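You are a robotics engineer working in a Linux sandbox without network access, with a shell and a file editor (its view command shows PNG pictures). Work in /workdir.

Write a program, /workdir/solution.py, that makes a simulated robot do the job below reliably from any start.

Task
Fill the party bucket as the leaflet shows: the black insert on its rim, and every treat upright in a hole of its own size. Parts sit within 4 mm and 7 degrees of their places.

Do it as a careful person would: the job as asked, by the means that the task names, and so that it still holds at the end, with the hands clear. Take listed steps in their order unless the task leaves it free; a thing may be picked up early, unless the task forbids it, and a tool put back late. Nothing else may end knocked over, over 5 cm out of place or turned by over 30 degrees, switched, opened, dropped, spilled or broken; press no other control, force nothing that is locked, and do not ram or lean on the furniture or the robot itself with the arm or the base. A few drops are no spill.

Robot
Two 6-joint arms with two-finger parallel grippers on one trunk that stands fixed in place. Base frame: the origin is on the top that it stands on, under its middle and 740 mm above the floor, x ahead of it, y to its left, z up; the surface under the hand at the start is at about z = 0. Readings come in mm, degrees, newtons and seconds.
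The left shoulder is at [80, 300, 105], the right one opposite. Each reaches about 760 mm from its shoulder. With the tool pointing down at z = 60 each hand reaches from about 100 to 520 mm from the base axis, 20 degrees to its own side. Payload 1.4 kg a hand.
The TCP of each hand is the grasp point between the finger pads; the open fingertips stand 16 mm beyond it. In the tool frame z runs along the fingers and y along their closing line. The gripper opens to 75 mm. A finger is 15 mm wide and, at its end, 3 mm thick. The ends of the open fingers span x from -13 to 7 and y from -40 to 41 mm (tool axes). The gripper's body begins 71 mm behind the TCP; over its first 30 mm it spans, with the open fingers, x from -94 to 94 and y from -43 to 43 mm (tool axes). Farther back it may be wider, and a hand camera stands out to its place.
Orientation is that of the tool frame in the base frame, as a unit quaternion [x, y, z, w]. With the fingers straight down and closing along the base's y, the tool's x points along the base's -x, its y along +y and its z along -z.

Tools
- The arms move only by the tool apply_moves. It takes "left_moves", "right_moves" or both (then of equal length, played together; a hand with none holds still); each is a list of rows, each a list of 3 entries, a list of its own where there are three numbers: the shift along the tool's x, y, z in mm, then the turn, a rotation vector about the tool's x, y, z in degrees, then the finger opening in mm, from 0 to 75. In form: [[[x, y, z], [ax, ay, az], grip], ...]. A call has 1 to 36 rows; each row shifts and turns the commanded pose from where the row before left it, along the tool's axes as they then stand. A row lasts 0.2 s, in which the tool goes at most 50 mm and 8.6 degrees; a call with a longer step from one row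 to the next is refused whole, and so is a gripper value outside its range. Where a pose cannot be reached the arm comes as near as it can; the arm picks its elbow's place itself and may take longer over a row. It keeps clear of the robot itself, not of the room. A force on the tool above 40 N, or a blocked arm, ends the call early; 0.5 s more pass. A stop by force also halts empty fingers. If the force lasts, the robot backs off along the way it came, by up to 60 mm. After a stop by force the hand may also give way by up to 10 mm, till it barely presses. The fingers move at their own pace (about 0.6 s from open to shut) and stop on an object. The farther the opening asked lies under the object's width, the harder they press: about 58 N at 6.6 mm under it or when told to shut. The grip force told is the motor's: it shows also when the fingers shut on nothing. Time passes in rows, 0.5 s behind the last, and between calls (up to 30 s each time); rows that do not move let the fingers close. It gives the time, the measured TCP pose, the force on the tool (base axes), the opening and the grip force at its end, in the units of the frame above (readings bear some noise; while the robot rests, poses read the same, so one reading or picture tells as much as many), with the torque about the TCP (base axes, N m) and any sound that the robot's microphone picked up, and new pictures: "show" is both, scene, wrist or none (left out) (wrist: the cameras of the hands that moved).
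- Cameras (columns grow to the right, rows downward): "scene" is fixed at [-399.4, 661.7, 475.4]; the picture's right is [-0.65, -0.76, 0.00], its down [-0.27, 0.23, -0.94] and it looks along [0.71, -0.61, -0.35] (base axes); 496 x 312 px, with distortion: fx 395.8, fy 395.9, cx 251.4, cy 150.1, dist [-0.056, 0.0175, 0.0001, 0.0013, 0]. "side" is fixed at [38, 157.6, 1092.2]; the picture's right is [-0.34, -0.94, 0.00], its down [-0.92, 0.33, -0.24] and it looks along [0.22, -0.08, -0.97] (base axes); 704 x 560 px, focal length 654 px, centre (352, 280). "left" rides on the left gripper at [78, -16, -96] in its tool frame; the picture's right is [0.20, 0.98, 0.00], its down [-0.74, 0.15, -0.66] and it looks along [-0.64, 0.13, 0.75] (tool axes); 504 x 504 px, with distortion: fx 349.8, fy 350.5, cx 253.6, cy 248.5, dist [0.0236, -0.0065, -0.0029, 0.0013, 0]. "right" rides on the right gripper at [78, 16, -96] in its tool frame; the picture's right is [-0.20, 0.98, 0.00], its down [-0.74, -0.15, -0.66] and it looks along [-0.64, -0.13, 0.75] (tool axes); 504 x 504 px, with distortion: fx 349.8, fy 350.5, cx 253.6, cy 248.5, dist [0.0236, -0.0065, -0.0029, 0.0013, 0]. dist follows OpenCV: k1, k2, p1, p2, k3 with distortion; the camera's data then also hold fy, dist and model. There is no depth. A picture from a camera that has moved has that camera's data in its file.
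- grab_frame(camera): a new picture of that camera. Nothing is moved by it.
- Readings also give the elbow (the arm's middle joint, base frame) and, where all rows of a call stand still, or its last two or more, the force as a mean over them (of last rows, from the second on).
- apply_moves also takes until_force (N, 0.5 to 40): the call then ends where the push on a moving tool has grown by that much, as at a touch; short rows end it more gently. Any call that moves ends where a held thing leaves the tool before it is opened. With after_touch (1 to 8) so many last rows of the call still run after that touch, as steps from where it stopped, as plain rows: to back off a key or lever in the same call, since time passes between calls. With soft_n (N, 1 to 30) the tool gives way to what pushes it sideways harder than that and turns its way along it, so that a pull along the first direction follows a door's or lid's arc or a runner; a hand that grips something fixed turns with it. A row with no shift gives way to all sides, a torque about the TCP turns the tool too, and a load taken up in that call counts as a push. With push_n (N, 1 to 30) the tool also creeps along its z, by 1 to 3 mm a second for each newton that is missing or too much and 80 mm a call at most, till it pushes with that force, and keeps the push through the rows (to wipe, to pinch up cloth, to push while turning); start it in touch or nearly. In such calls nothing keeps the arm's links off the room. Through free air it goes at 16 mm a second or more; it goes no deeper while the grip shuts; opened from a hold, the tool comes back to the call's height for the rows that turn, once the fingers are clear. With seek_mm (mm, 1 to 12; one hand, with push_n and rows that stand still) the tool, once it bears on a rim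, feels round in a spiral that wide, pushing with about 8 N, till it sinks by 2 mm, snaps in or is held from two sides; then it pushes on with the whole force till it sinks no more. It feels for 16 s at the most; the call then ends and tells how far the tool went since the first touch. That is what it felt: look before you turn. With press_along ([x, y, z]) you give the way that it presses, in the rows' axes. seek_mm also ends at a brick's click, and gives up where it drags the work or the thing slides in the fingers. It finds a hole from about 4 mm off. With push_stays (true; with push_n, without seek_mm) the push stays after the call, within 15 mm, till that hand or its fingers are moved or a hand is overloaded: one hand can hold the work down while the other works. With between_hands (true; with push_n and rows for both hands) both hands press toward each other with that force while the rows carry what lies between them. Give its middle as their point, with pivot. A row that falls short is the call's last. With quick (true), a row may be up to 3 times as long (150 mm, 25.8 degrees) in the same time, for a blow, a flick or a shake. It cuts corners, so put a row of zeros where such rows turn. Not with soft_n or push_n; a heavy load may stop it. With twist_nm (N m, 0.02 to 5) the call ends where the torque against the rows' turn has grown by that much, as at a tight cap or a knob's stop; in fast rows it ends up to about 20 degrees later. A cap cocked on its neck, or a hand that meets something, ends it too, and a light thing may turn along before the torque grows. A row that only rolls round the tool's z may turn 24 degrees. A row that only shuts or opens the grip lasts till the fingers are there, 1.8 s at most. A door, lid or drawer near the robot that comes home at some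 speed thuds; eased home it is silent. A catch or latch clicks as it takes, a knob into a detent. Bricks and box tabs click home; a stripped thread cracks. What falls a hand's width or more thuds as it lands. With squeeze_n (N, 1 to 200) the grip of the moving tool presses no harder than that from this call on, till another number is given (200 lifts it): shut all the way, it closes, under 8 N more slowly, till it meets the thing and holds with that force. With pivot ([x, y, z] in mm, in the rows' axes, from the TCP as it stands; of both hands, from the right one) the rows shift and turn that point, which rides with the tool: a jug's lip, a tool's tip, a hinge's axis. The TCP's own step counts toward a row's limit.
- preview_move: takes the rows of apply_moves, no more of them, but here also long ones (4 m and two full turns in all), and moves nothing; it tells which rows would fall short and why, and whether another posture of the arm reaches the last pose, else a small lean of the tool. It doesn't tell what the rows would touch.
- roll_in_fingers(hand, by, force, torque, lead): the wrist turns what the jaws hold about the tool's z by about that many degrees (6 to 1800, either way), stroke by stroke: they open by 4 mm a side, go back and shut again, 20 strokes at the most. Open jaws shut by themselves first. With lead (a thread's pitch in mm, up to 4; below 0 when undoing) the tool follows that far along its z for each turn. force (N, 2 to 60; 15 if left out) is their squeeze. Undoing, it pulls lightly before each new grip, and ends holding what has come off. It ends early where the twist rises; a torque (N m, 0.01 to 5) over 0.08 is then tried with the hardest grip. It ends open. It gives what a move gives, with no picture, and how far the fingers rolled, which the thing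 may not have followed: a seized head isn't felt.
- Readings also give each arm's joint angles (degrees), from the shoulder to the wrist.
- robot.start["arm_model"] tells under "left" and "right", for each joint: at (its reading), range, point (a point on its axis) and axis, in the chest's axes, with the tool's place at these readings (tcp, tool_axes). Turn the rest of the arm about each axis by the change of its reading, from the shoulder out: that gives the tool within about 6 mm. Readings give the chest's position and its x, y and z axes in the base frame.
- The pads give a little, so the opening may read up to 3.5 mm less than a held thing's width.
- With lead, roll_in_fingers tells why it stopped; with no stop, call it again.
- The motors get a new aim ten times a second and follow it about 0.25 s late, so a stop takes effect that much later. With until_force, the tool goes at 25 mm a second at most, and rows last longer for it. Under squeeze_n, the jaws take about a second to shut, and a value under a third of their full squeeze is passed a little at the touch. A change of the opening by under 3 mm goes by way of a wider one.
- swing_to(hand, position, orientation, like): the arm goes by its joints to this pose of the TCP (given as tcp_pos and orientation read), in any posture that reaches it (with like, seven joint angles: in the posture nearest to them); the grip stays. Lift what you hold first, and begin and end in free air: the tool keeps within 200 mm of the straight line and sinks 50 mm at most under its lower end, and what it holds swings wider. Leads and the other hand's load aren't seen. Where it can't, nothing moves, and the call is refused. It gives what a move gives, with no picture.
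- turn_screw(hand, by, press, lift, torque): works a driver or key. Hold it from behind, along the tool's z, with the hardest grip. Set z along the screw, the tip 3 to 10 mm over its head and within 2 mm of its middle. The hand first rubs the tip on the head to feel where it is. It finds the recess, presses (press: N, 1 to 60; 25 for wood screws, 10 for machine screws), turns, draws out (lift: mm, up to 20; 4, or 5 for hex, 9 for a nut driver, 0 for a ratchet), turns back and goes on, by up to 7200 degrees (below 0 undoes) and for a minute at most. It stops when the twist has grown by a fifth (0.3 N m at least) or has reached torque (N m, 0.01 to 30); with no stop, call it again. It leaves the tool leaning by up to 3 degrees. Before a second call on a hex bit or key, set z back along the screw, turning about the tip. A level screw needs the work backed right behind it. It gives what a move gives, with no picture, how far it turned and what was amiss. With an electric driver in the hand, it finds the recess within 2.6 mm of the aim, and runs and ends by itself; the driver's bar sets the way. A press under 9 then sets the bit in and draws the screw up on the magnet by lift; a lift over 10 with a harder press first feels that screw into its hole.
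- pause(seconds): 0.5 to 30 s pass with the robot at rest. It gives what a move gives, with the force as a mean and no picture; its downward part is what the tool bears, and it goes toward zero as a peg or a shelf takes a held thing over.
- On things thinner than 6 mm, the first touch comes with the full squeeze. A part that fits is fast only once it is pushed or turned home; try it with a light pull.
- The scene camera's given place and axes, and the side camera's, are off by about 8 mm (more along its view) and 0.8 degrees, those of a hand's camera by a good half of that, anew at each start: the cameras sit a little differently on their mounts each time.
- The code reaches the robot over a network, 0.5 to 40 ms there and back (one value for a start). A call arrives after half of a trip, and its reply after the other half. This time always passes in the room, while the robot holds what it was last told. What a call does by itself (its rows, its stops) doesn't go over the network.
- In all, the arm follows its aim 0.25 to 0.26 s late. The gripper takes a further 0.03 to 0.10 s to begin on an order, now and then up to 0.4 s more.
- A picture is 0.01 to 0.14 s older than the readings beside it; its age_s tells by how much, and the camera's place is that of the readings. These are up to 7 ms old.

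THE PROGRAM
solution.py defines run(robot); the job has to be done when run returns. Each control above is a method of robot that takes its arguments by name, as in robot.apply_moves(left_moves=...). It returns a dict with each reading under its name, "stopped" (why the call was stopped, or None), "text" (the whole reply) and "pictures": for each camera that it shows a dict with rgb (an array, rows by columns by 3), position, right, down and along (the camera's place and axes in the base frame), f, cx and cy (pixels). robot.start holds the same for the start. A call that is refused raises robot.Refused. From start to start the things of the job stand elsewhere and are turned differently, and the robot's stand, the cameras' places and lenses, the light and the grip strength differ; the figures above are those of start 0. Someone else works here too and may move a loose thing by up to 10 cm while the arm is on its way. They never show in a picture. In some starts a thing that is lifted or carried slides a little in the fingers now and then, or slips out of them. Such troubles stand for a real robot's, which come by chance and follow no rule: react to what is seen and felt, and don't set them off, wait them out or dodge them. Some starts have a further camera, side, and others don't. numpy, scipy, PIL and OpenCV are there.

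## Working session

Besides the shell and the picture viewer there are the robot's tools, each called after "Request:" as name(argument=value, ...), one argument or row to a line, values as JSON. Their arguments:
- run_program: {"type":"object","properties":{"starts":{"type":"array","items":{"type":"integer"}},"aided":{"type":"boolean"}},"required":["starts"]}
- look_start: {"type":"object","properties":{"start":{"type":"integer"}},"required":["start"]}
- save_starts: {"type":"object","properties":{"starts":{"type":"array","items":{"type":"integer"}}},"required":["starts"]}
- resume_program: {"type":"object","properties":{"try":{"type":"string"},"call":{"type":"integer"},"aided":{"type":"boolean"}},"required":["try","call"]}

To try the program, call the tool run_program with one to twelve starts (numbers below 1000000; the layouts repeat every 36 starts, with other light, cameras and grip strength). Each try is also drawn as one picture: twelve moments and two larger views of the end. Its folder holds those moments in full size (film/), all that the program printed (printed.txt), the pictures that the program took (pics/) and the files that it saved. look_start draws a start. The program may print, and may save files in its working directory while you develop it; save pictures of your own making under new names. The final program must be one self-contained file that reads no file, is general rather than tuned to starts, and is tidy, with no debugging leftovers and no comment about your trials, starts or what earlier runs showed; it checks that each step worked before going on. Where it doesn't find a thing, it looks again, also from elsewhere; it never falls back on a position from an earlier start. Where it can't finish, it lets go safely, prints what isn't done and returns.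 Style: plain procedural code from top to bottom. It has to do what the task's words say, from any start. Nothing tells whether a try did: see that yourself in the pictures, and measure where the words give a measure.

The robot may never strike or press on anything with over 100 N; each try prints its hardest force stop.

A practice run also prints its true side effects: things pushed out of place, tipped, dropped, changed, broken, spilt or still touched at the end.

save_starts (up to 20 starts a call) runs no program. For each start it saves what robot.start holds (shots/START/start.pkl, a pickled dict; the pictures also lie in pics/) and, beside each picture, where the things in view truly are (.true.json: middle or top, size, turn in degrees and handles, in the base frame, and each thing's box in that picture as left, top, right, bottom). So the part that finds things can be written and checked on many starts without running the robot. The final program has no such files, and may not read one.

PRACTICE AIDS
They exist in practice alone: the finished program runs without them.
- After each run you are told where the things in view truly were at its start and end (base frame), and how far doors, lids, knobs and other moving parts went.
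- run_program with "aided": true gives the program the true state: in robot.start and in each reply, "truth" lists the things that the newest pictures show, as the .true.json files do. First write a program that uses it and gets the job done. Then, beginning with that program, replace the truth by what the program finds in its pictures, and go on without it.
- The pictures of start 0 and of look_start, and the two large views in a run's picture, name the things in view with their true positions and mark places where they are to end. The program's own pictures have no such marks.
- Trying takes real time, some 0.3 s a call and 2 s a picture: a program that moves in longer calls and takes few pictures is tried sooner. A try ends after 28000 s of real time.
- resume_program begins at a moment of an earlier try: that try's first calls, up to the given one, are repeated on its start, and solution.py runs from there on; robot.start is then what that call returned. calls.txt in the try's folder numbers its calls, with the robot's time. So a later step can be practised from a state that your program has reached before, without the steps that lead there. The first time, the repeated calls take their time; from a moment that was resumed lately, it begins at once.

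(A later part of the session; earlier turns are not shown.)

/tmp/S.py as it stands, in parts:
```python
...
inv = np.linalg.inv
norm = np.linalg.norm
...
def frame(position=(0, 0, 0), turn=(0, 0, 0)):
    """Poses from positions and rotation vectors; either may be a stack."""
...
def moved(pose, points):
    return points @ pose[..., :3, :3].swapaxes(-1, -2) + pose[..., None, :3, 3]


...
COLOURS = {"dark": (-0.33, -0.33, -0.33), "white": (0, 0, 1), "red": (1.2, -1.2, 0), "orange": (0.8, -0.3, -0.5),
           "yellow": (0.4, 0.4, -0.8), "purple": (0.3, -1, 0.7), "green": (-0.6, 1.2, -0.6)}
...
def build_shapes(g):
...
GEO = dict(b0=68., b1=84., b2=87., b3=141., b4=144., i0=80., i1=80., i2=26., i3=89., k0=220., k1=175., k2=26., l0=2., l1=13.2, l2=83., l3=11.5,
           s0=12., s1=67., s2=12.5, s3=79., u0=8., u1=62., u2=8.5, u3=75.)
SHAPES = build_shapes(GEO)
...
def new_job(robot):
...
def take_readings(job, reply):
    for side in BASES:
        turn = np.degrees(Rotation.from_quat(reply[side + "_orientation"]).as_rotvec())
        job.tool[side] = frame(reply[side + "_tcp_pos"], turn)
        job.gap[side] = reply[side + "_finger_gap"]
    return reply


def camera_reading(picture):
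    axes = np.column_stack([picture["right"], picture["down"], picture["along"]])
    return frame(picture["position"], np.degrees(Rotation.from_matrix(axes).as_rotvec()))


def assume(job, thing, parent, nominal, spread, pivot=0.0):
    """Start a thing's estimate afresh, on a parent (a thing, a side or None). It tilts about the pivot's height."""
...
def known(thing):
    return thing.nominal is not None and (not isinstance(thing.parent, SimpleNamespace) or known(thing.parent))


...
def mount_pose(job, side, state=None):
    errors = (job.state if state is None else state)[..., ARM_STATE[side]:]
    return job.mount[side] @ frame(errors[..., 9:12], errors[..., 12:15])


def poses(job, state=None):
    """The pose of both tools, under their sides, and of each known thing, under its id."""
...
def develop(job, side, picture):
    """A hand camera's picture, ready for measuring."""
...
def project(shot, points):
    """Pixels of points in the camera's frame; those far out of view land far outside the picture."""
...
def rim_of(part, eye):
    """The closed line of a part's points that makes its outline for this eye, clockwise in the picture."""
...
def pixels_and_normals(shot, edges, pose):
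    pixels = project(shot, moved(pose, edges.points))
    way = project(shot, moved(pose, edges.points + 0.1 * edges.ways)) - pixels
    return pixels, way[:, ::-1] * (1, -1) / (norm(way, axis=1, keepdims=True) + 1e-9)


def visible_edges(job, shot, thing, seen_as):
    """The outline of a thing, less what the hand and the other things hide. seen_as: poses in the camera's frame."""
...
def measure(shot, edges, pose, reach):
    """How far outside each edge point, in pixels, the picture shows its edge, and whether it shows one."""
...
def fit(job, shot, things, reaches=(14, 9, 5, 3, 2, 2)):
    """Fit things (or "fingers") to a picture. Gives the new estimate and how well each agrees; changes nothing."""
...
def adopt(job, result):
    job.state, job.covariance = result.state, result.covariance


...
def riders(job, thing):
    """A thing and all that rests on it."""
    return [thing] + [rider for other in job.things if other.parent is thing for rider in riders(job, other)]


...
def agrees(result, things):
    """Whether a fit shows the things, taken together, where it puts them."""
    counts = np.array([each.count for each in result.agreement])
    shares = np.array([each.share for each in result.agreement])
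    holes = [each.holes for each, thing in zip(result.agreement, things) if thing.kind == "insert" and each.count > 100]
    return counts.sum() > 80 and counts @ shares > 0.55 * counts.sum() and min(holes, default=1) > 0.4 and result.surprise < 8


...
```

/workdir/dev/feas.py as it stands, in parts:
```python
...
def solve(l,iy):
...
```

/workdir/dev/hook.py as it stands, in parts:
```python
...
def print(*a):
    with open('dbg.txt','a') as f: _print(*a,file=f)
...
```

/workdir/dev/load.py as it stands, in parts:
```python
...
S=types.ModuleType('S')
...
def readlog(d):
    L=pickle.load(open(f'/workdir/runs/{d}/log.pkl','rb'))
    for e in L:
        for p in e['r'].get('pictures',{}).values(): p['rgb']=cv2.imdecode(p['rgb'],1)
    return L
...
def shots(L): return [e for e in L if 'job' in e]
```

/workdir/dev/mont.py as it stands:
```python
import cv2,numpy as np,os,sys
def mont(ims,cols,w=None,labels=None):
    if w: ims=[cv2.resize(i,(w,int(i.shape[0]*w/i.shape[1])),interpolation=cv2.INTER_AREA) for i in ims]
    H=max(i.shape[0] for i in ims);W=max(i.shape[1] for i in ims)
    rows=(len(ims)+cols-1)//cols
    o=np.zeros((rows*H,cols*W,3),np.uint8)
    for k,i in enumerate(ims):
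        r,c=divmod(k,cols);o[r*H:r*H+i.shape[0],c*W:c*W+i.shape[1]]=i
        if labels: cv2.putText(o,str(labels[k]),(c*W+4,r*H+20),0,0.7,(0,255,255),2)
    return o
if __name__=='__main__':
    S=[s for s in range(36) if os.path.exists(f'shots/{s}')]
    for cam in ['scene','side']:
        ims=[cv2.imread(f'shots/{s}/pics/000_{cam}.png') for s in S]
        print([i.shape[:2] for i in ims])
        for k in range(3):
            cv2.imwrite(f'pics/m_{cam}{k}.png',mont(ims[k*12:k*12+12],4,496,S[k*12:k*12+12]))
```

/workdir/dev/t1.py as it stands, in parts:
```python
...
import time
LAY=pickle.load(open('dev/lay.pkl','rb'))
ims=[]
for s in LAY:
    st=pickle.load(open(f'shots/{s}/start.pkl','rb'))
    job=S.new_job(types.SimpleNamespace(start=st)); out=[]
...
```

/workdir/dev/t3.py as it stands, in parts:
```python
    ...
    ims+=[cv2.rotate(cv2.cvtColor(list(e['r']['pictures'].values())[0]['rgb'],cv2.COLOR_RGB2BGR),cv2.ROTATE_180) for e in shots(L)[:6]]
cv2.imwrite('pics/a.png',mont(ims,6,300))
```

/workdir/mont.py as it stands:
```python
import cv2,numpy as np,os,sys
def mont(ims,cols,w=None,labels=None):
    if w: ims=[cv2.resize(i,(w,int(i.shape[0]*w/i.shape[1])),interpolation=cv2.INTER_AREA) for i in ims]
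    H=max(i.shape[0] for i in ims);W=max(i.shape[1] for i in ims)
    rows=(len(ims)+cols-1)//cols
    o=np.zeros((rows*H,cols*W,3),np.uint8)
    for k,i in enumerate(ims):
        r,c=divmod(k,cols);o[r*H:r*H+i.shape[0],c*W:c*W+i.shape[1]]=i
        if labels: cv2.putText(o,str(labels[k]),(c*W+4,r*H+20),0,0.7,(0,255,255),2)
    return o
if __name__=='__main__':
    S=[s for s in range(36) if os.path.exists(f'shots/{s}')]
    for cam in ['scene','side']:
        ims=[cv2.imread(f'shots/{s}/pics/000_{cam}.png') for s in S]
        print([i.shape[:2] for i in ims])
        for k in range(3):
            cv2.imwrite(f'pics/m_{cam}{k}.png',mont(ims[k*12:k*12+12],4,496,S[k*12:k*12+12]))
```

View /workdir/pics/b.png

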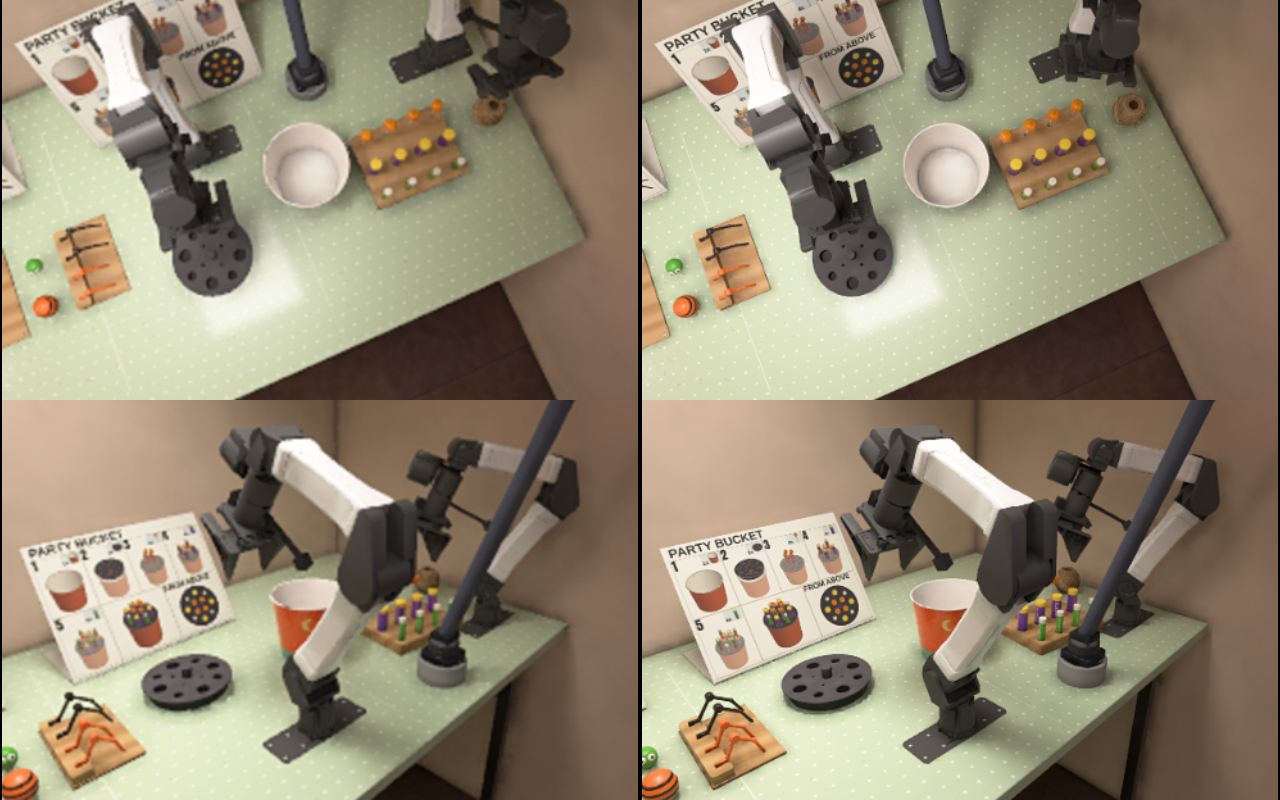

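```bash
cd /workdir && cat > dev/t4.py <<'E'
from load import *
LAY=pickle.load(open('dev/lay.pkl','rb')); ims=[]
for s in LAY:
    if s in (12,15,17,18,21,22): continue
    st=pickle.load(open(f'shots/{s}/start.pkl','rb')); sg=-1 if s!=33 else 1
    p=st['pictures']['side']
    X,Y=np.meshgrid(np.arange(-200,600,3.),np.arange(200,680,3.))
    P=S.moved(S.inv(S.camera_reading(p)),np.stack([X,sg*Y,0*X],-1).reshape(-1,3))
    u=S.project(types.SimpleNamespace(lens=p),P).reshape(X.shape+(2,))
    im=cv2.remap(cv2.cvtColor(p['rgb'],cv2.COLOR_RGB2BGR),u.astype(np.float32),None,cv2.INTER_LINEAR); im=(255*(im/255.)**.6).astype(np.uint8)
    for y in (400,500): cv2.line(im,(0,(y-200)//3),(999,(y-200)//3),(0,0,255),1)
    for x in (-60,60,400): cv2.line(im,((x+200)//3,0),((x+200)//3,999),(255,0,0),1)
    cv2.putText(im,str(s),(3,14),0,.5,(0,255,255),2); ims.append(im)
cv2.imwrite('pics/a.png',mont(ims,6,267))
E
python3 dev/t4.py
```

```text
(no output)
```

View /workdir/pics/a.png

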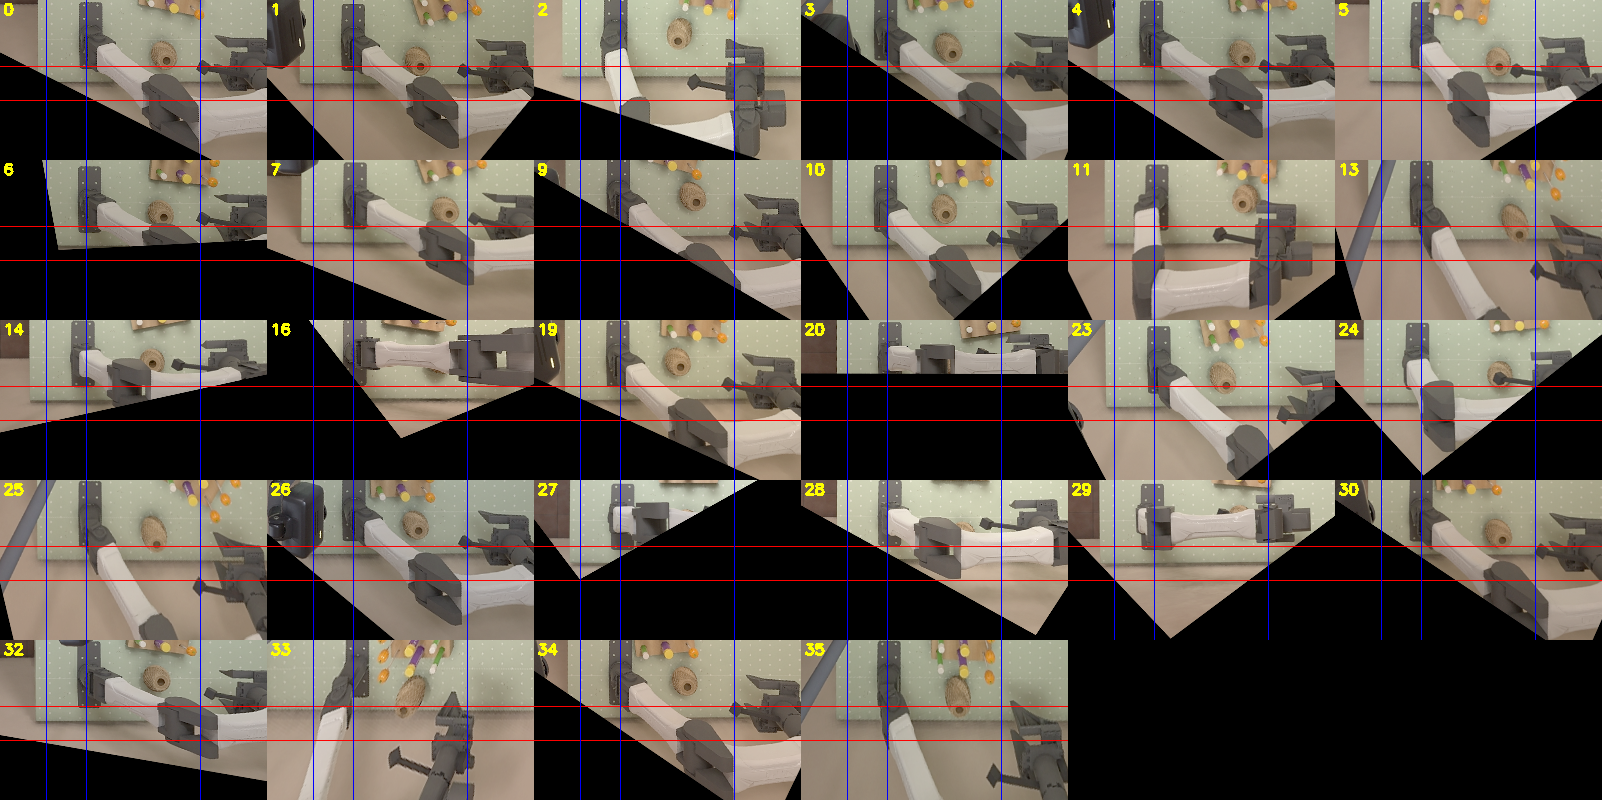

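```bash
cd /workdir && cat > dev/geo2.py <<'E'
from load import *
from scipy.spatial import cKDTree
LAY=pickle.load(open('dev/lay.pkl','rb'))
def data():
    for s in (1,2,4,6):
        L=pickle.load(open(f'runs/005_start{s}/log.pkl','rb')); st=pickle.load(open(f'shots/{s}/start.pkl','rb'))
        yield s,st,[e['r'] for e in L if e['tag']=='view']
    for d in ('009_start0','010_start17','010_start25','010_start5','010_start33','010_start10'):
        L=readlog(d); yield int(d.split('start')[1]),L[0]['r'],[e['r'] for e in shots(L)]
DATA=list(data())
names=list(S.GEO)
def sequence(s,st,R,collect):
    job=S.new_job(types.SimpleNamespace(start=st)); l=LAY[s]; last={}
    for side in S.BASES: S.adopt(job,S.fit(job,S.develop(job,side,st['pictures'][side]),['fingers'],(30,30,20,14,9,5,3,2,2)))
    S.assume(job,job.block,None,S.frame((*l['block'],0),(0,0,l['byaw'])),(2,2,.2,.1,.1,1))
    for rep in range(2):
      for r in R:
        for t in r['truth']:
            th={'party bucket':job.bucket,'treat insert':job.insert}.get(t['name'])
            if th and last.get(th.kind)!=t['centre']:
                last[th.kind]=t['centre']; S.assume(job,th,None,S.frame((*t['centre'][:2],0),(0,0,t['yaw'])),(1,1,.2,.1,.1,1))
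        S.take_readings(job,r); side=list(r['pictures'])[0]; sh=S.develop(job,side,r['pictures'][side]); T=[t for t in job.things if S.known(t)]
        res=S.fit(job,sh,T,(35,35,25,14,9,5,3,2,2) if rep==0 else (9,5,3,2,2))
        if S.agrees(res,T):
            S.adopt(job,res)
            if rep: collect(job,sh,T,res)
if __name__=='__main__':
  for it in range(int(sys.argv[1])):
    DS=[]
    for n in names: DS.append(S.build_shapes({**S.GEO,n:S.GEO[n]+.05}))
    A=np.zeros((len(names),)*2); b=np.zeros(len(names)); stats={}
    def collect(job,sh,T,res):
        global A,b
        f=S.poses(job); C=S.inv(f[sh.side]@S.mount_pose(job,sh.side)); sa={a:C@b_ for a,b_ in f.items()}
        small=S.frame(0.01*np.eye(6,3),0.01*np.eye(6,3,-3))
        for grp,sig in (([job.bucket],0),([job.insert],0),(S.riders(job,job.block),1)):
            if not S.known(grp[0]): continue
            rows=[]
            for k,t in enumerate(grp):
                e=S.visible_edges(job,sh,t,sa); P=sa[id(t)]
                if len(e.points)<20: continue
                o,stg=S.measure(sh,e,P,2); u,nn=S.pixels_and_normals(sh,e,P); eye=S.inv(P)[:3,3]
                G=np.zeros((len(u),len(names)))
                for pi,part in enumerate(S.SHAPES[t.kind]):
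                    if not part.colour or part.mouth is not None: continue
                    rim=S.rim_of(part,eye); idx=cKDTree(part.points).query(rim)[1]
                    a_,d_=rim[:-1],np.diff(rim,axis=0); fr=np.clip(((e.points[:,None]-a_)*d_).sum(-1)/(d_*d_).sum(-1),0,1); ds=S.norm(e.points[:,None]-a_-fr[...,None]*d_,axis=-1)
                    j=ds.argmin(1); m=(ds.min(1)<1e-4)&(np.abs(e.colours-S.COLOURS[part.colour]).sum(1)<1e-4); fr=fr[np.arange(len(j)),j][:,None]
                    stats.setdefault((t.kind,pi),[]).extend(np.where(stg,o,9)[m])
                    for gi in range(len(names)):
                        dP=DS[gi][t.kind][pi].points-part.points
                        if np.abs(dP).max()>0:
                            dp=dP[idx[j]]*(1-fr)+dP[idx[j+1]]*fr
                            G[m,gi]=(((S.project(sh,S.moved(P,e.points+dp))-u)*nn).sum(1)/.05)[m]
                sl=lambda M:(((S.project(sh,S.moved(M,e.points))-u)*nn).sum(-1)/.01).T
                J=np.zeros((len(u),6+7*len(grp))); P0=sa[id(grp[0])]; J[:,:6]=sl(P0@small@S.inv(P0)@P); J[:,6+7*k:12+7*k]=sl(P@small); J[:,12+7*k]=1
                rows.append((np.c_[G,J],o,stg/(1+(o/.7)**2)**2/.7**2))
            if not rows: continue
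            J,o,w=[np.concatenate(x) for x in zip(*rows)]
            pr=np.r_[[3,3,1,.3,.3,1],np.concatenate([[.5,.5,.1,1,1,1e-3,.15] if k else [1e-3]*6+[.15] for k in range(len(grp))])]
            H=J.T@(w[:,None]*J); g=J.T@(w*o); n=len(names); K=H[:n,n:]@S.inv(H[n:,n:]+np.diag(1/pr**2))
            A+=H[:n,:n]-K@H[n:,:n]; b+=g[:n]-K@g[n:]
    for d in DATA: sequence(*d,collect)
    fixed=('i3','b2','b4','s3','k2')
    A+=np.diag([1e6 if n in fixed else .1 for n in names]); d=np.linalg.solve(A,b)
    for n,x in zip(names,d): S.GEO[n]=round(float(S.GEO[n]+x),2)
    S.SHAPES=S.build_shapes(S.GEO); print(S.GEO)
    print(' '.join(f'{k[0][:3]}{k[1]}:n{len(v)} {np.median([x for x in v if x<9]):.2f}/{np.median(np.abs(v)):.2f}/{np.mean(np.abs(v)<1.3):.2f}' for k,v in stats.items()))
E
time python3 dev/geo2.py 3
```

```text
Still running in the background as job /tmp/bash_jobs.1000/8fb6549c1519 (pid 2293).
```

```bash
cat /tmp/bash_jobs.1000/8fb6549c1519/stdout | tail -50; cat /tmp/bash_jobs.1000/8fb6549c1519/rc; ps aux | grep geo2 | head; cd /workdir; wc -l src/*.py dev/*.py
```

```text
agent     2425  0.0  0.0   4320  2688 ?        S    18:23   0:00 grep geo2
  100 src/a_head.py
   99 src/b_shapes.py
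  285 src/c_filter.py
  122 src/d_search.py
  190 src/e_motion.py
   68 dev/feas.py
   66 dev/fing.py
   32 dev/geo1.py
   68 dev/geo2.py
   35 dev/hook.py
   95 dev/ins1.py
   52 dev/kerr.py
   25 dev/kin.py
   24 dev/lay.py
   32 dev/load.py
   17 dev/mont.py
   16 dev/t1.py
    5 dev/t2.py
    9 dev/t3.py
   14 dev/t4.py
   10 dev/v1.py
   23 dev/vis.py
   39 dev/x1.py
   36 dev/x2.py
   21 dev/x3.py
   22 dev/x4.py
   48 dev/xlib.py
 1553 totalcat: /tmp/bash_jobs.1000/8fb6549c1519/rc: No such file or directory
```

```bash
cd /workdir; cat src/a_head.py src/b_shapes.py
```

```text
"""Fill the party bucket: the insert on its rim, then lollipops, sweet tubes and bubble tubes.

Everything is found with the hand cameras. The outlines of simple shapes are fitted to the pictures,
and one Kalman filter keeps the poses of the things together with the errors of both arms.
Lengths are in mm, angles in degrees, poses are 4 x 4 matrices.
"""
import heapq
from types import SimpleNamespace

import cv2
import numpy as np
from scipy.spatial.transform import Rotation

inv = np.linalg.inv
norm = np.linalg.norm


# ---------------------------------------------------------------- poses and arms

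BASES = {"left": np.array([60.0, 300.0, 0.0]), "right": np.array([60.0, -300.0, 0.0])}
# Each joint: its offset from the joint before, its axis, and its angle at a reading of zero.
JOINTS = [((0, 0, 0), (0, 0, 1), 0), ((20, 0, 105), (0, 1, 0), 0), ((0, 0, 264), (0, 1, 0), -90),
          ((245, 0, 60), (0, 1, 0), -90), ((0, 0, -74), (1, 0, 0), 0), ((0, 0, 0), (0, 0, 1), 0)]
JOINT_RANGE = np.array([[-148, -88, 22, -88, -88, -118], [148, 118, 175, 88, 88, 118]])
WRIST = np.array([-44.0, 0.0, -166.3])  # the wrist's centre in the tool frame


def frame(position=(0, 0, 0), turn=(0, 0, 0)):
    """Poses from positions and rotation vectors; either may be a stack."""
    position, turn = np.broadcast_arrays(np.asarray(position, float), np.asarray(turn, float))
    pose = np.zeros(position.shape[:-1] + (4, 4))
    pose[..., :3, :3] = Rotation.from_rotvec(np.radians(turn).reshape(-1, 3)).as_matrix().reshape(turn.shape + (3,))
    pose[..., :3, 3] = position
    pose[..., 3, 3] = 1
    return pose


def turn_of(pose):
    flat = Rotation.from_matrix(pose[..., :3, :3].reshape(-1, 3, 3)).as_rotvec()
    return np.degrees(flat).reshape(pose.shape[:-2] + (3,))


def spin(angle, axis=(0, 0, 1)):
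    return frame(turn=np.multiply.outer(angle, axis))


def raised(pose, height):
    return frame((0, 0, height)) @ pose


def moved(pose, points):
    return points @ pose[..., :3, :3].swapaxes(-1, -2) + pose[..., None, :3, 3]


def leaning(lean):
    """The tool pointing down and leaning towards +x, with its camera on the underside."""
    return spin(180 - np.asarray(lean, float), (0, 1, 0))


def arm_frames(side, joints):
    """The frames of the six joints and, last, of the tool."""
    frames = [frame(BASES[side])]
    for k, (offset, axis, zero) in enumerate(JOINTS):
        frames.append(frames[-1] @ frame(offset, np.multiply.outer(joints[..., k] + zero, axis)))
    return frames[1:] + [frames[-1] @ frame(WRIST, (0, 180, 0))]


def arm_joints(side, tool):
    """The joint angles for tool poses; beyond the arm's length the elbow leaves its range."""
    wrist = moved(tool, WRIST[None])[..., 0, :] - BASES[side]
    x, y, z = (tool[..., :3, k] for k in range(3))
    base = np.arctan2(wrist[..., 1], wrist[..., 0])
    cos, sin = np.cos(base), np.sin(base)
    sway = np.arcsin(np.clip(z[..., 1] * cos - z[..., 0] * sin, -1, 1))
    pitch = np.arctan2(z[..., 0] * cos + z[..., 1] * sin, -z[..., 2])
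    ahead = np.stack([np.cos(pitch) * cos, np.cos(pitch) * sin, np.sin(pitch)], -1)
    roll = np.arctan2(-(ahead * y).sum(-1), -(ahead * x).sum(-1))
    out = np.hypot(wrist[..., 0], wrist[..., 1]) - 20 - 74 * np.sin(pitch)
    up = wrist[..., 2] - 105 + 74 * np.cos(pitch)
    upper, fore = 264, np.hypot(245, 60)
    bend = np.arccos(np.clip((out**2 + up**2 - upper**2 - fore**2) / (2 * upper * fore), -1, 1))
    shoulder = np.arctan2(out, up) - np.arctan2(fore * np.sin(bend), upper + fore * np.cos(bend))
    elbow = bend + np.arctan2(60, 245)
    return np.degrees(np.stack([base, shoulder, elbow, np.pi - pitch - shoulder - elbow, sway, roll], -1))


def between(start, end, count):
    """The poses after each of so many equal steps along the straight way."""
    share = np.arange(1, count + 1)[:, None] / count
    poses = start @ frame(turn=share * turn_of(inv(start) @ end))
    poses[:, :3, 3] = start[:3, 3] + share * (end[:3, 3] - start[:3, 3])
    return poses


def apart(one, other):
    """Distance and angle between poses."""
    step = inv(one) @ other
    return norm(step[..., :3, 3], axis=-1), norm(turn_of(step), axis=-1)


# ---------------------------------------------------------------- shapes

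# A colour is told by a mix of the logarithms of red, green and blue that is higher on it than around it.
COLOURS = {"dark": (-0.33, -0.33, -0.33), "white": (0, 0, 1), "red": (1.2, -1.2, 0), "orange": (0.8, -0.3, -0.5),
           "yellow": (0.4, 0.4, -0.8), "purple": (0.3, -1, 0.7), "green": (-0.6, 1.2, -0.6)}
BUCKET_RADIUS, BUCKET_HEIGHT = 87.0, 144.0
INSERT_RADIUS, INSERT_HEIGHT, KNOB_RADIUS = 89.0, 49.0, 9.0
PLATE_TOP, PLUG_HEIGHT, HOLE_FLOOR, CHAMFER = 29.0, 26.0, 6.0, 2.0
BLOCK_SIZE, BLOCK_FLOOR = np.array([220.0, 175.0, 26.0]), 5.0

# The treats in the leaflet's order. grasp: height of the TCP over the foot; ring, angle, bore: its holes
# in the insert; row: its row in the block.
TREATS = {
    "lollipop": SimpleNamespace(radius=13.5, length=98.0, grasp=85.0, ring=29.0, angle=45, bore=2.5, row=64.0),
    "sweet tube": SimpleNamespace(radius=12.5, length=79.0, grasp=77.0, ring=60.0, angle=0, bore=12.75, row=0.0),
    "bubble tube": SimpleNamespace(radius=8.5, length=75.0, grasp=73.0, ring=62.0, angle=45, bore=8.75, row=-64.0),
}
INSERT_HOLES = {kind: [spin(treat.angle + 90 * k) @ frame((treat.ring, 0, HOLE_FLOOR)) for k in range(4)]
                for kind, treat in TREATS.items()}
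BLOCK_HOLES = {kind: [frame((58 * (k - 1.5), treat.row, BLOCK_FLOOR)) for k in range(4)]
               for kind, treat in TREATS.items()}


def circle(radius, height, centre=(0, 0), count=48):
    angle = np.linspace(0, 2 * np.pi, count, endpoint=False)
    return np.column_stack([centre[0] + radius * np.cos(angle), centre[1] + radius * np.sin(angle),
                            np.full(count, height)])


def convex(colour, points, cone=None, mouth=None):
    """A convex part. Its outline is looked for if it has a colour; its cone hides what lies behind it."""
    return SimpleNamespace(colour=colour, points=np.array(points, float), cone=cone, mouth=mouth)


def lathe(colour, profile, centre=(0, 0)):
    """A part turned about the z axis, from (radius, height) pairs going up."""
    count = 120 if profile[0][0] > 40 else 36
    points = np.vstack([circle(radius, height, centre, count) for radius, height in profile])
    wide = [(radius, height) for radius, height in profile if radius > 0.75 * max(profile)[0]]
    return convex(colour, points, (*centre, *wide[0], *wide[-1]))


def hole(kind, place):
    bore, centre = TREATS[kind].bore, place[:2, 3]
    return convex("dark", circle(bore, PLATE_TOP - CHAMFER, centre), mouth=circle(bore + CHAMFER, PLATE_TOP, centre))


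def box(low, high, counts=(2, 2, 2)):
    return np.stack(np.meshgrid(*map(np.linspace, low, high, counts)), -1).reshape(-1, 3)


def build_shapes(g):
    return {
    "bucket": [lathe("dark", [(g['b0'], 0), (g['b0'] + (g['b1'] - g['b0']) * 32 / 141 + .5, 32)]), lathe("red", [(g['b0'] + (g['b1'] - g['b0']) * 30 / 141, 30), (g['b1'], 141)]),
               lathe("white", [(g['b2'], g['b3']), (g['b2'], g['b4'])])],
    "insert": [lathe("dark", [(g['i0'], 0), (g['i1'], g['i2'])]), lathe("dark", [(g['i3'], g['i2']), (g['i3'], PLATE_TOP)]),
               lathe(None, [(KNOB_RADIUS, PLATE_TOP), (KNOB_RADIUS, INSERT_HEIGHT)])]
              + [hole(kind, place) for kind in TREATS for place in INSERT_HOLES[kind]],
    "block": [convex("red", box(np.array([g['k0'], g['k1'], 0]) * -.5, (g['k0'] / 2, g['k1'] / 2, g['k2'])))]
             + [lathe(None, [(20, 0), (20, BLOCK_SIZE[2])], place[:2, 3]) for kind in TREATS for place in BLOCK_HOLES[kind]],
    "lollipop": [lathe("white", [(g['l0'], 0), (g['l0'], 74)]),
                 lathe("orange", [(g['l1'] * np.cos(a), g['l2'] + g['l3'] * np.sin(a)) for a in np.radians(np.arange(-75, 76, 15))])],
    "sweet tube": [lathe("purple", [(g['s0'], 0), (g['s0'], g['s1'])]), lathe("yellow", [(g['s2'], g['s1']), (g['s2'], g['s3'] - 1), (g['s2'] - 1, g['s3'])])],
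    "bubble tube": [lathe("green", [(g['u0'], 0), (g['u0'], g['u1'])]), lathe("white", [(g['u2'], g['u1']), (g['u2'], g['u3'] - 1), (g['u2'] - 1, g['u3'])])],
    }


GEO = dict(b0=68., b1=84., b2=87., b3=141., b4=144., i0=80., i1=80., i2=26., i3=89., k0=220., k1=175., k2=26., l0=2., l1=13.2, l2=83., l3=11.5,
           s0=12., s1=67., s2=12.5, s3=79., u0=8., u1=62., u2=8.5, u3=75.)
SHAPES = build_shapes(GEO)

# For keeping clear: half lengths in x and y, radius, bottom, top, and the rounding of the edges.
SOLIDS = {
    "bucket": [(0, 0, BUCKET_RADIUS, 0, BUCKET_HEIGHT, 0)],
    "insert": [(0, 0, INSERT_RADIUS, 0, PLATE_TOP, 0), (0, 0, KNOB_RADIUS, 0, INSERT_HEIGHT, 0)],
    "block": [(*BLOCK_SIZE[:2] / 2, 0, 0, BLOCK_SIZE[2], 0)],
    "lollipop": [(0, 0, 2, 0, 75, 0), (0, 0, 13.5, 71, 97, 11)],
    "sweet tube": [(0, 0, 12.5, 0, 79, 1)],
    "bubble tube": [(0, 0, 8.5, 0, 75, 1)],
}

# The edge of the +y finger as its hand's camera sees it, with the gripper shut.
FINGER_EDGE = np.array([[-47.35, 2.07, -30.72], [-7.12, -0.18, 14.27], [5.88, 0.44, 16.45], [5.58, 2.89, 14.67],
                        [5.74, 7.55, -11.82], [5.64, 22.97, -48.51]])


def gripper_pieces(side, gap):
    """Points over the convex pieces of a hand, in its tool frame: two fingers, the body, the rest."""
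    finger = []
    for z in (16, 11, 6, 1, -4, -9, -14, -20, -27, -35, -45, -56):
        back, thick = -7 - 0.89 * (16 - z), np.interp(z, [-56, -12, 16], [27, 7.6, 3])
        finger.append(box((back, gap / 2, z), (6, gap / 2 + thick, z), (2 + int((6 - back) / 16), 2, 1)))
    finger, half = np.vstack(finger), max(43, gap / 2 + 28)
    camera = np.array([86, -17 if side == "left" else 17, -105])
    rest = [box(camera - 15, camera + 15, (3, 3, 3)), box((10, 0, -112), (50, 0, -112), (3, 1, 1)),
            circle(40, -150, WRIST, 8), circle(40, -200, WRIST, 8)]
    return [finger, finger * (1, -1, 1), box((-94, -half, -85), (6, half, -54), (5, 5, 2)), np.vstack(rest)]
```

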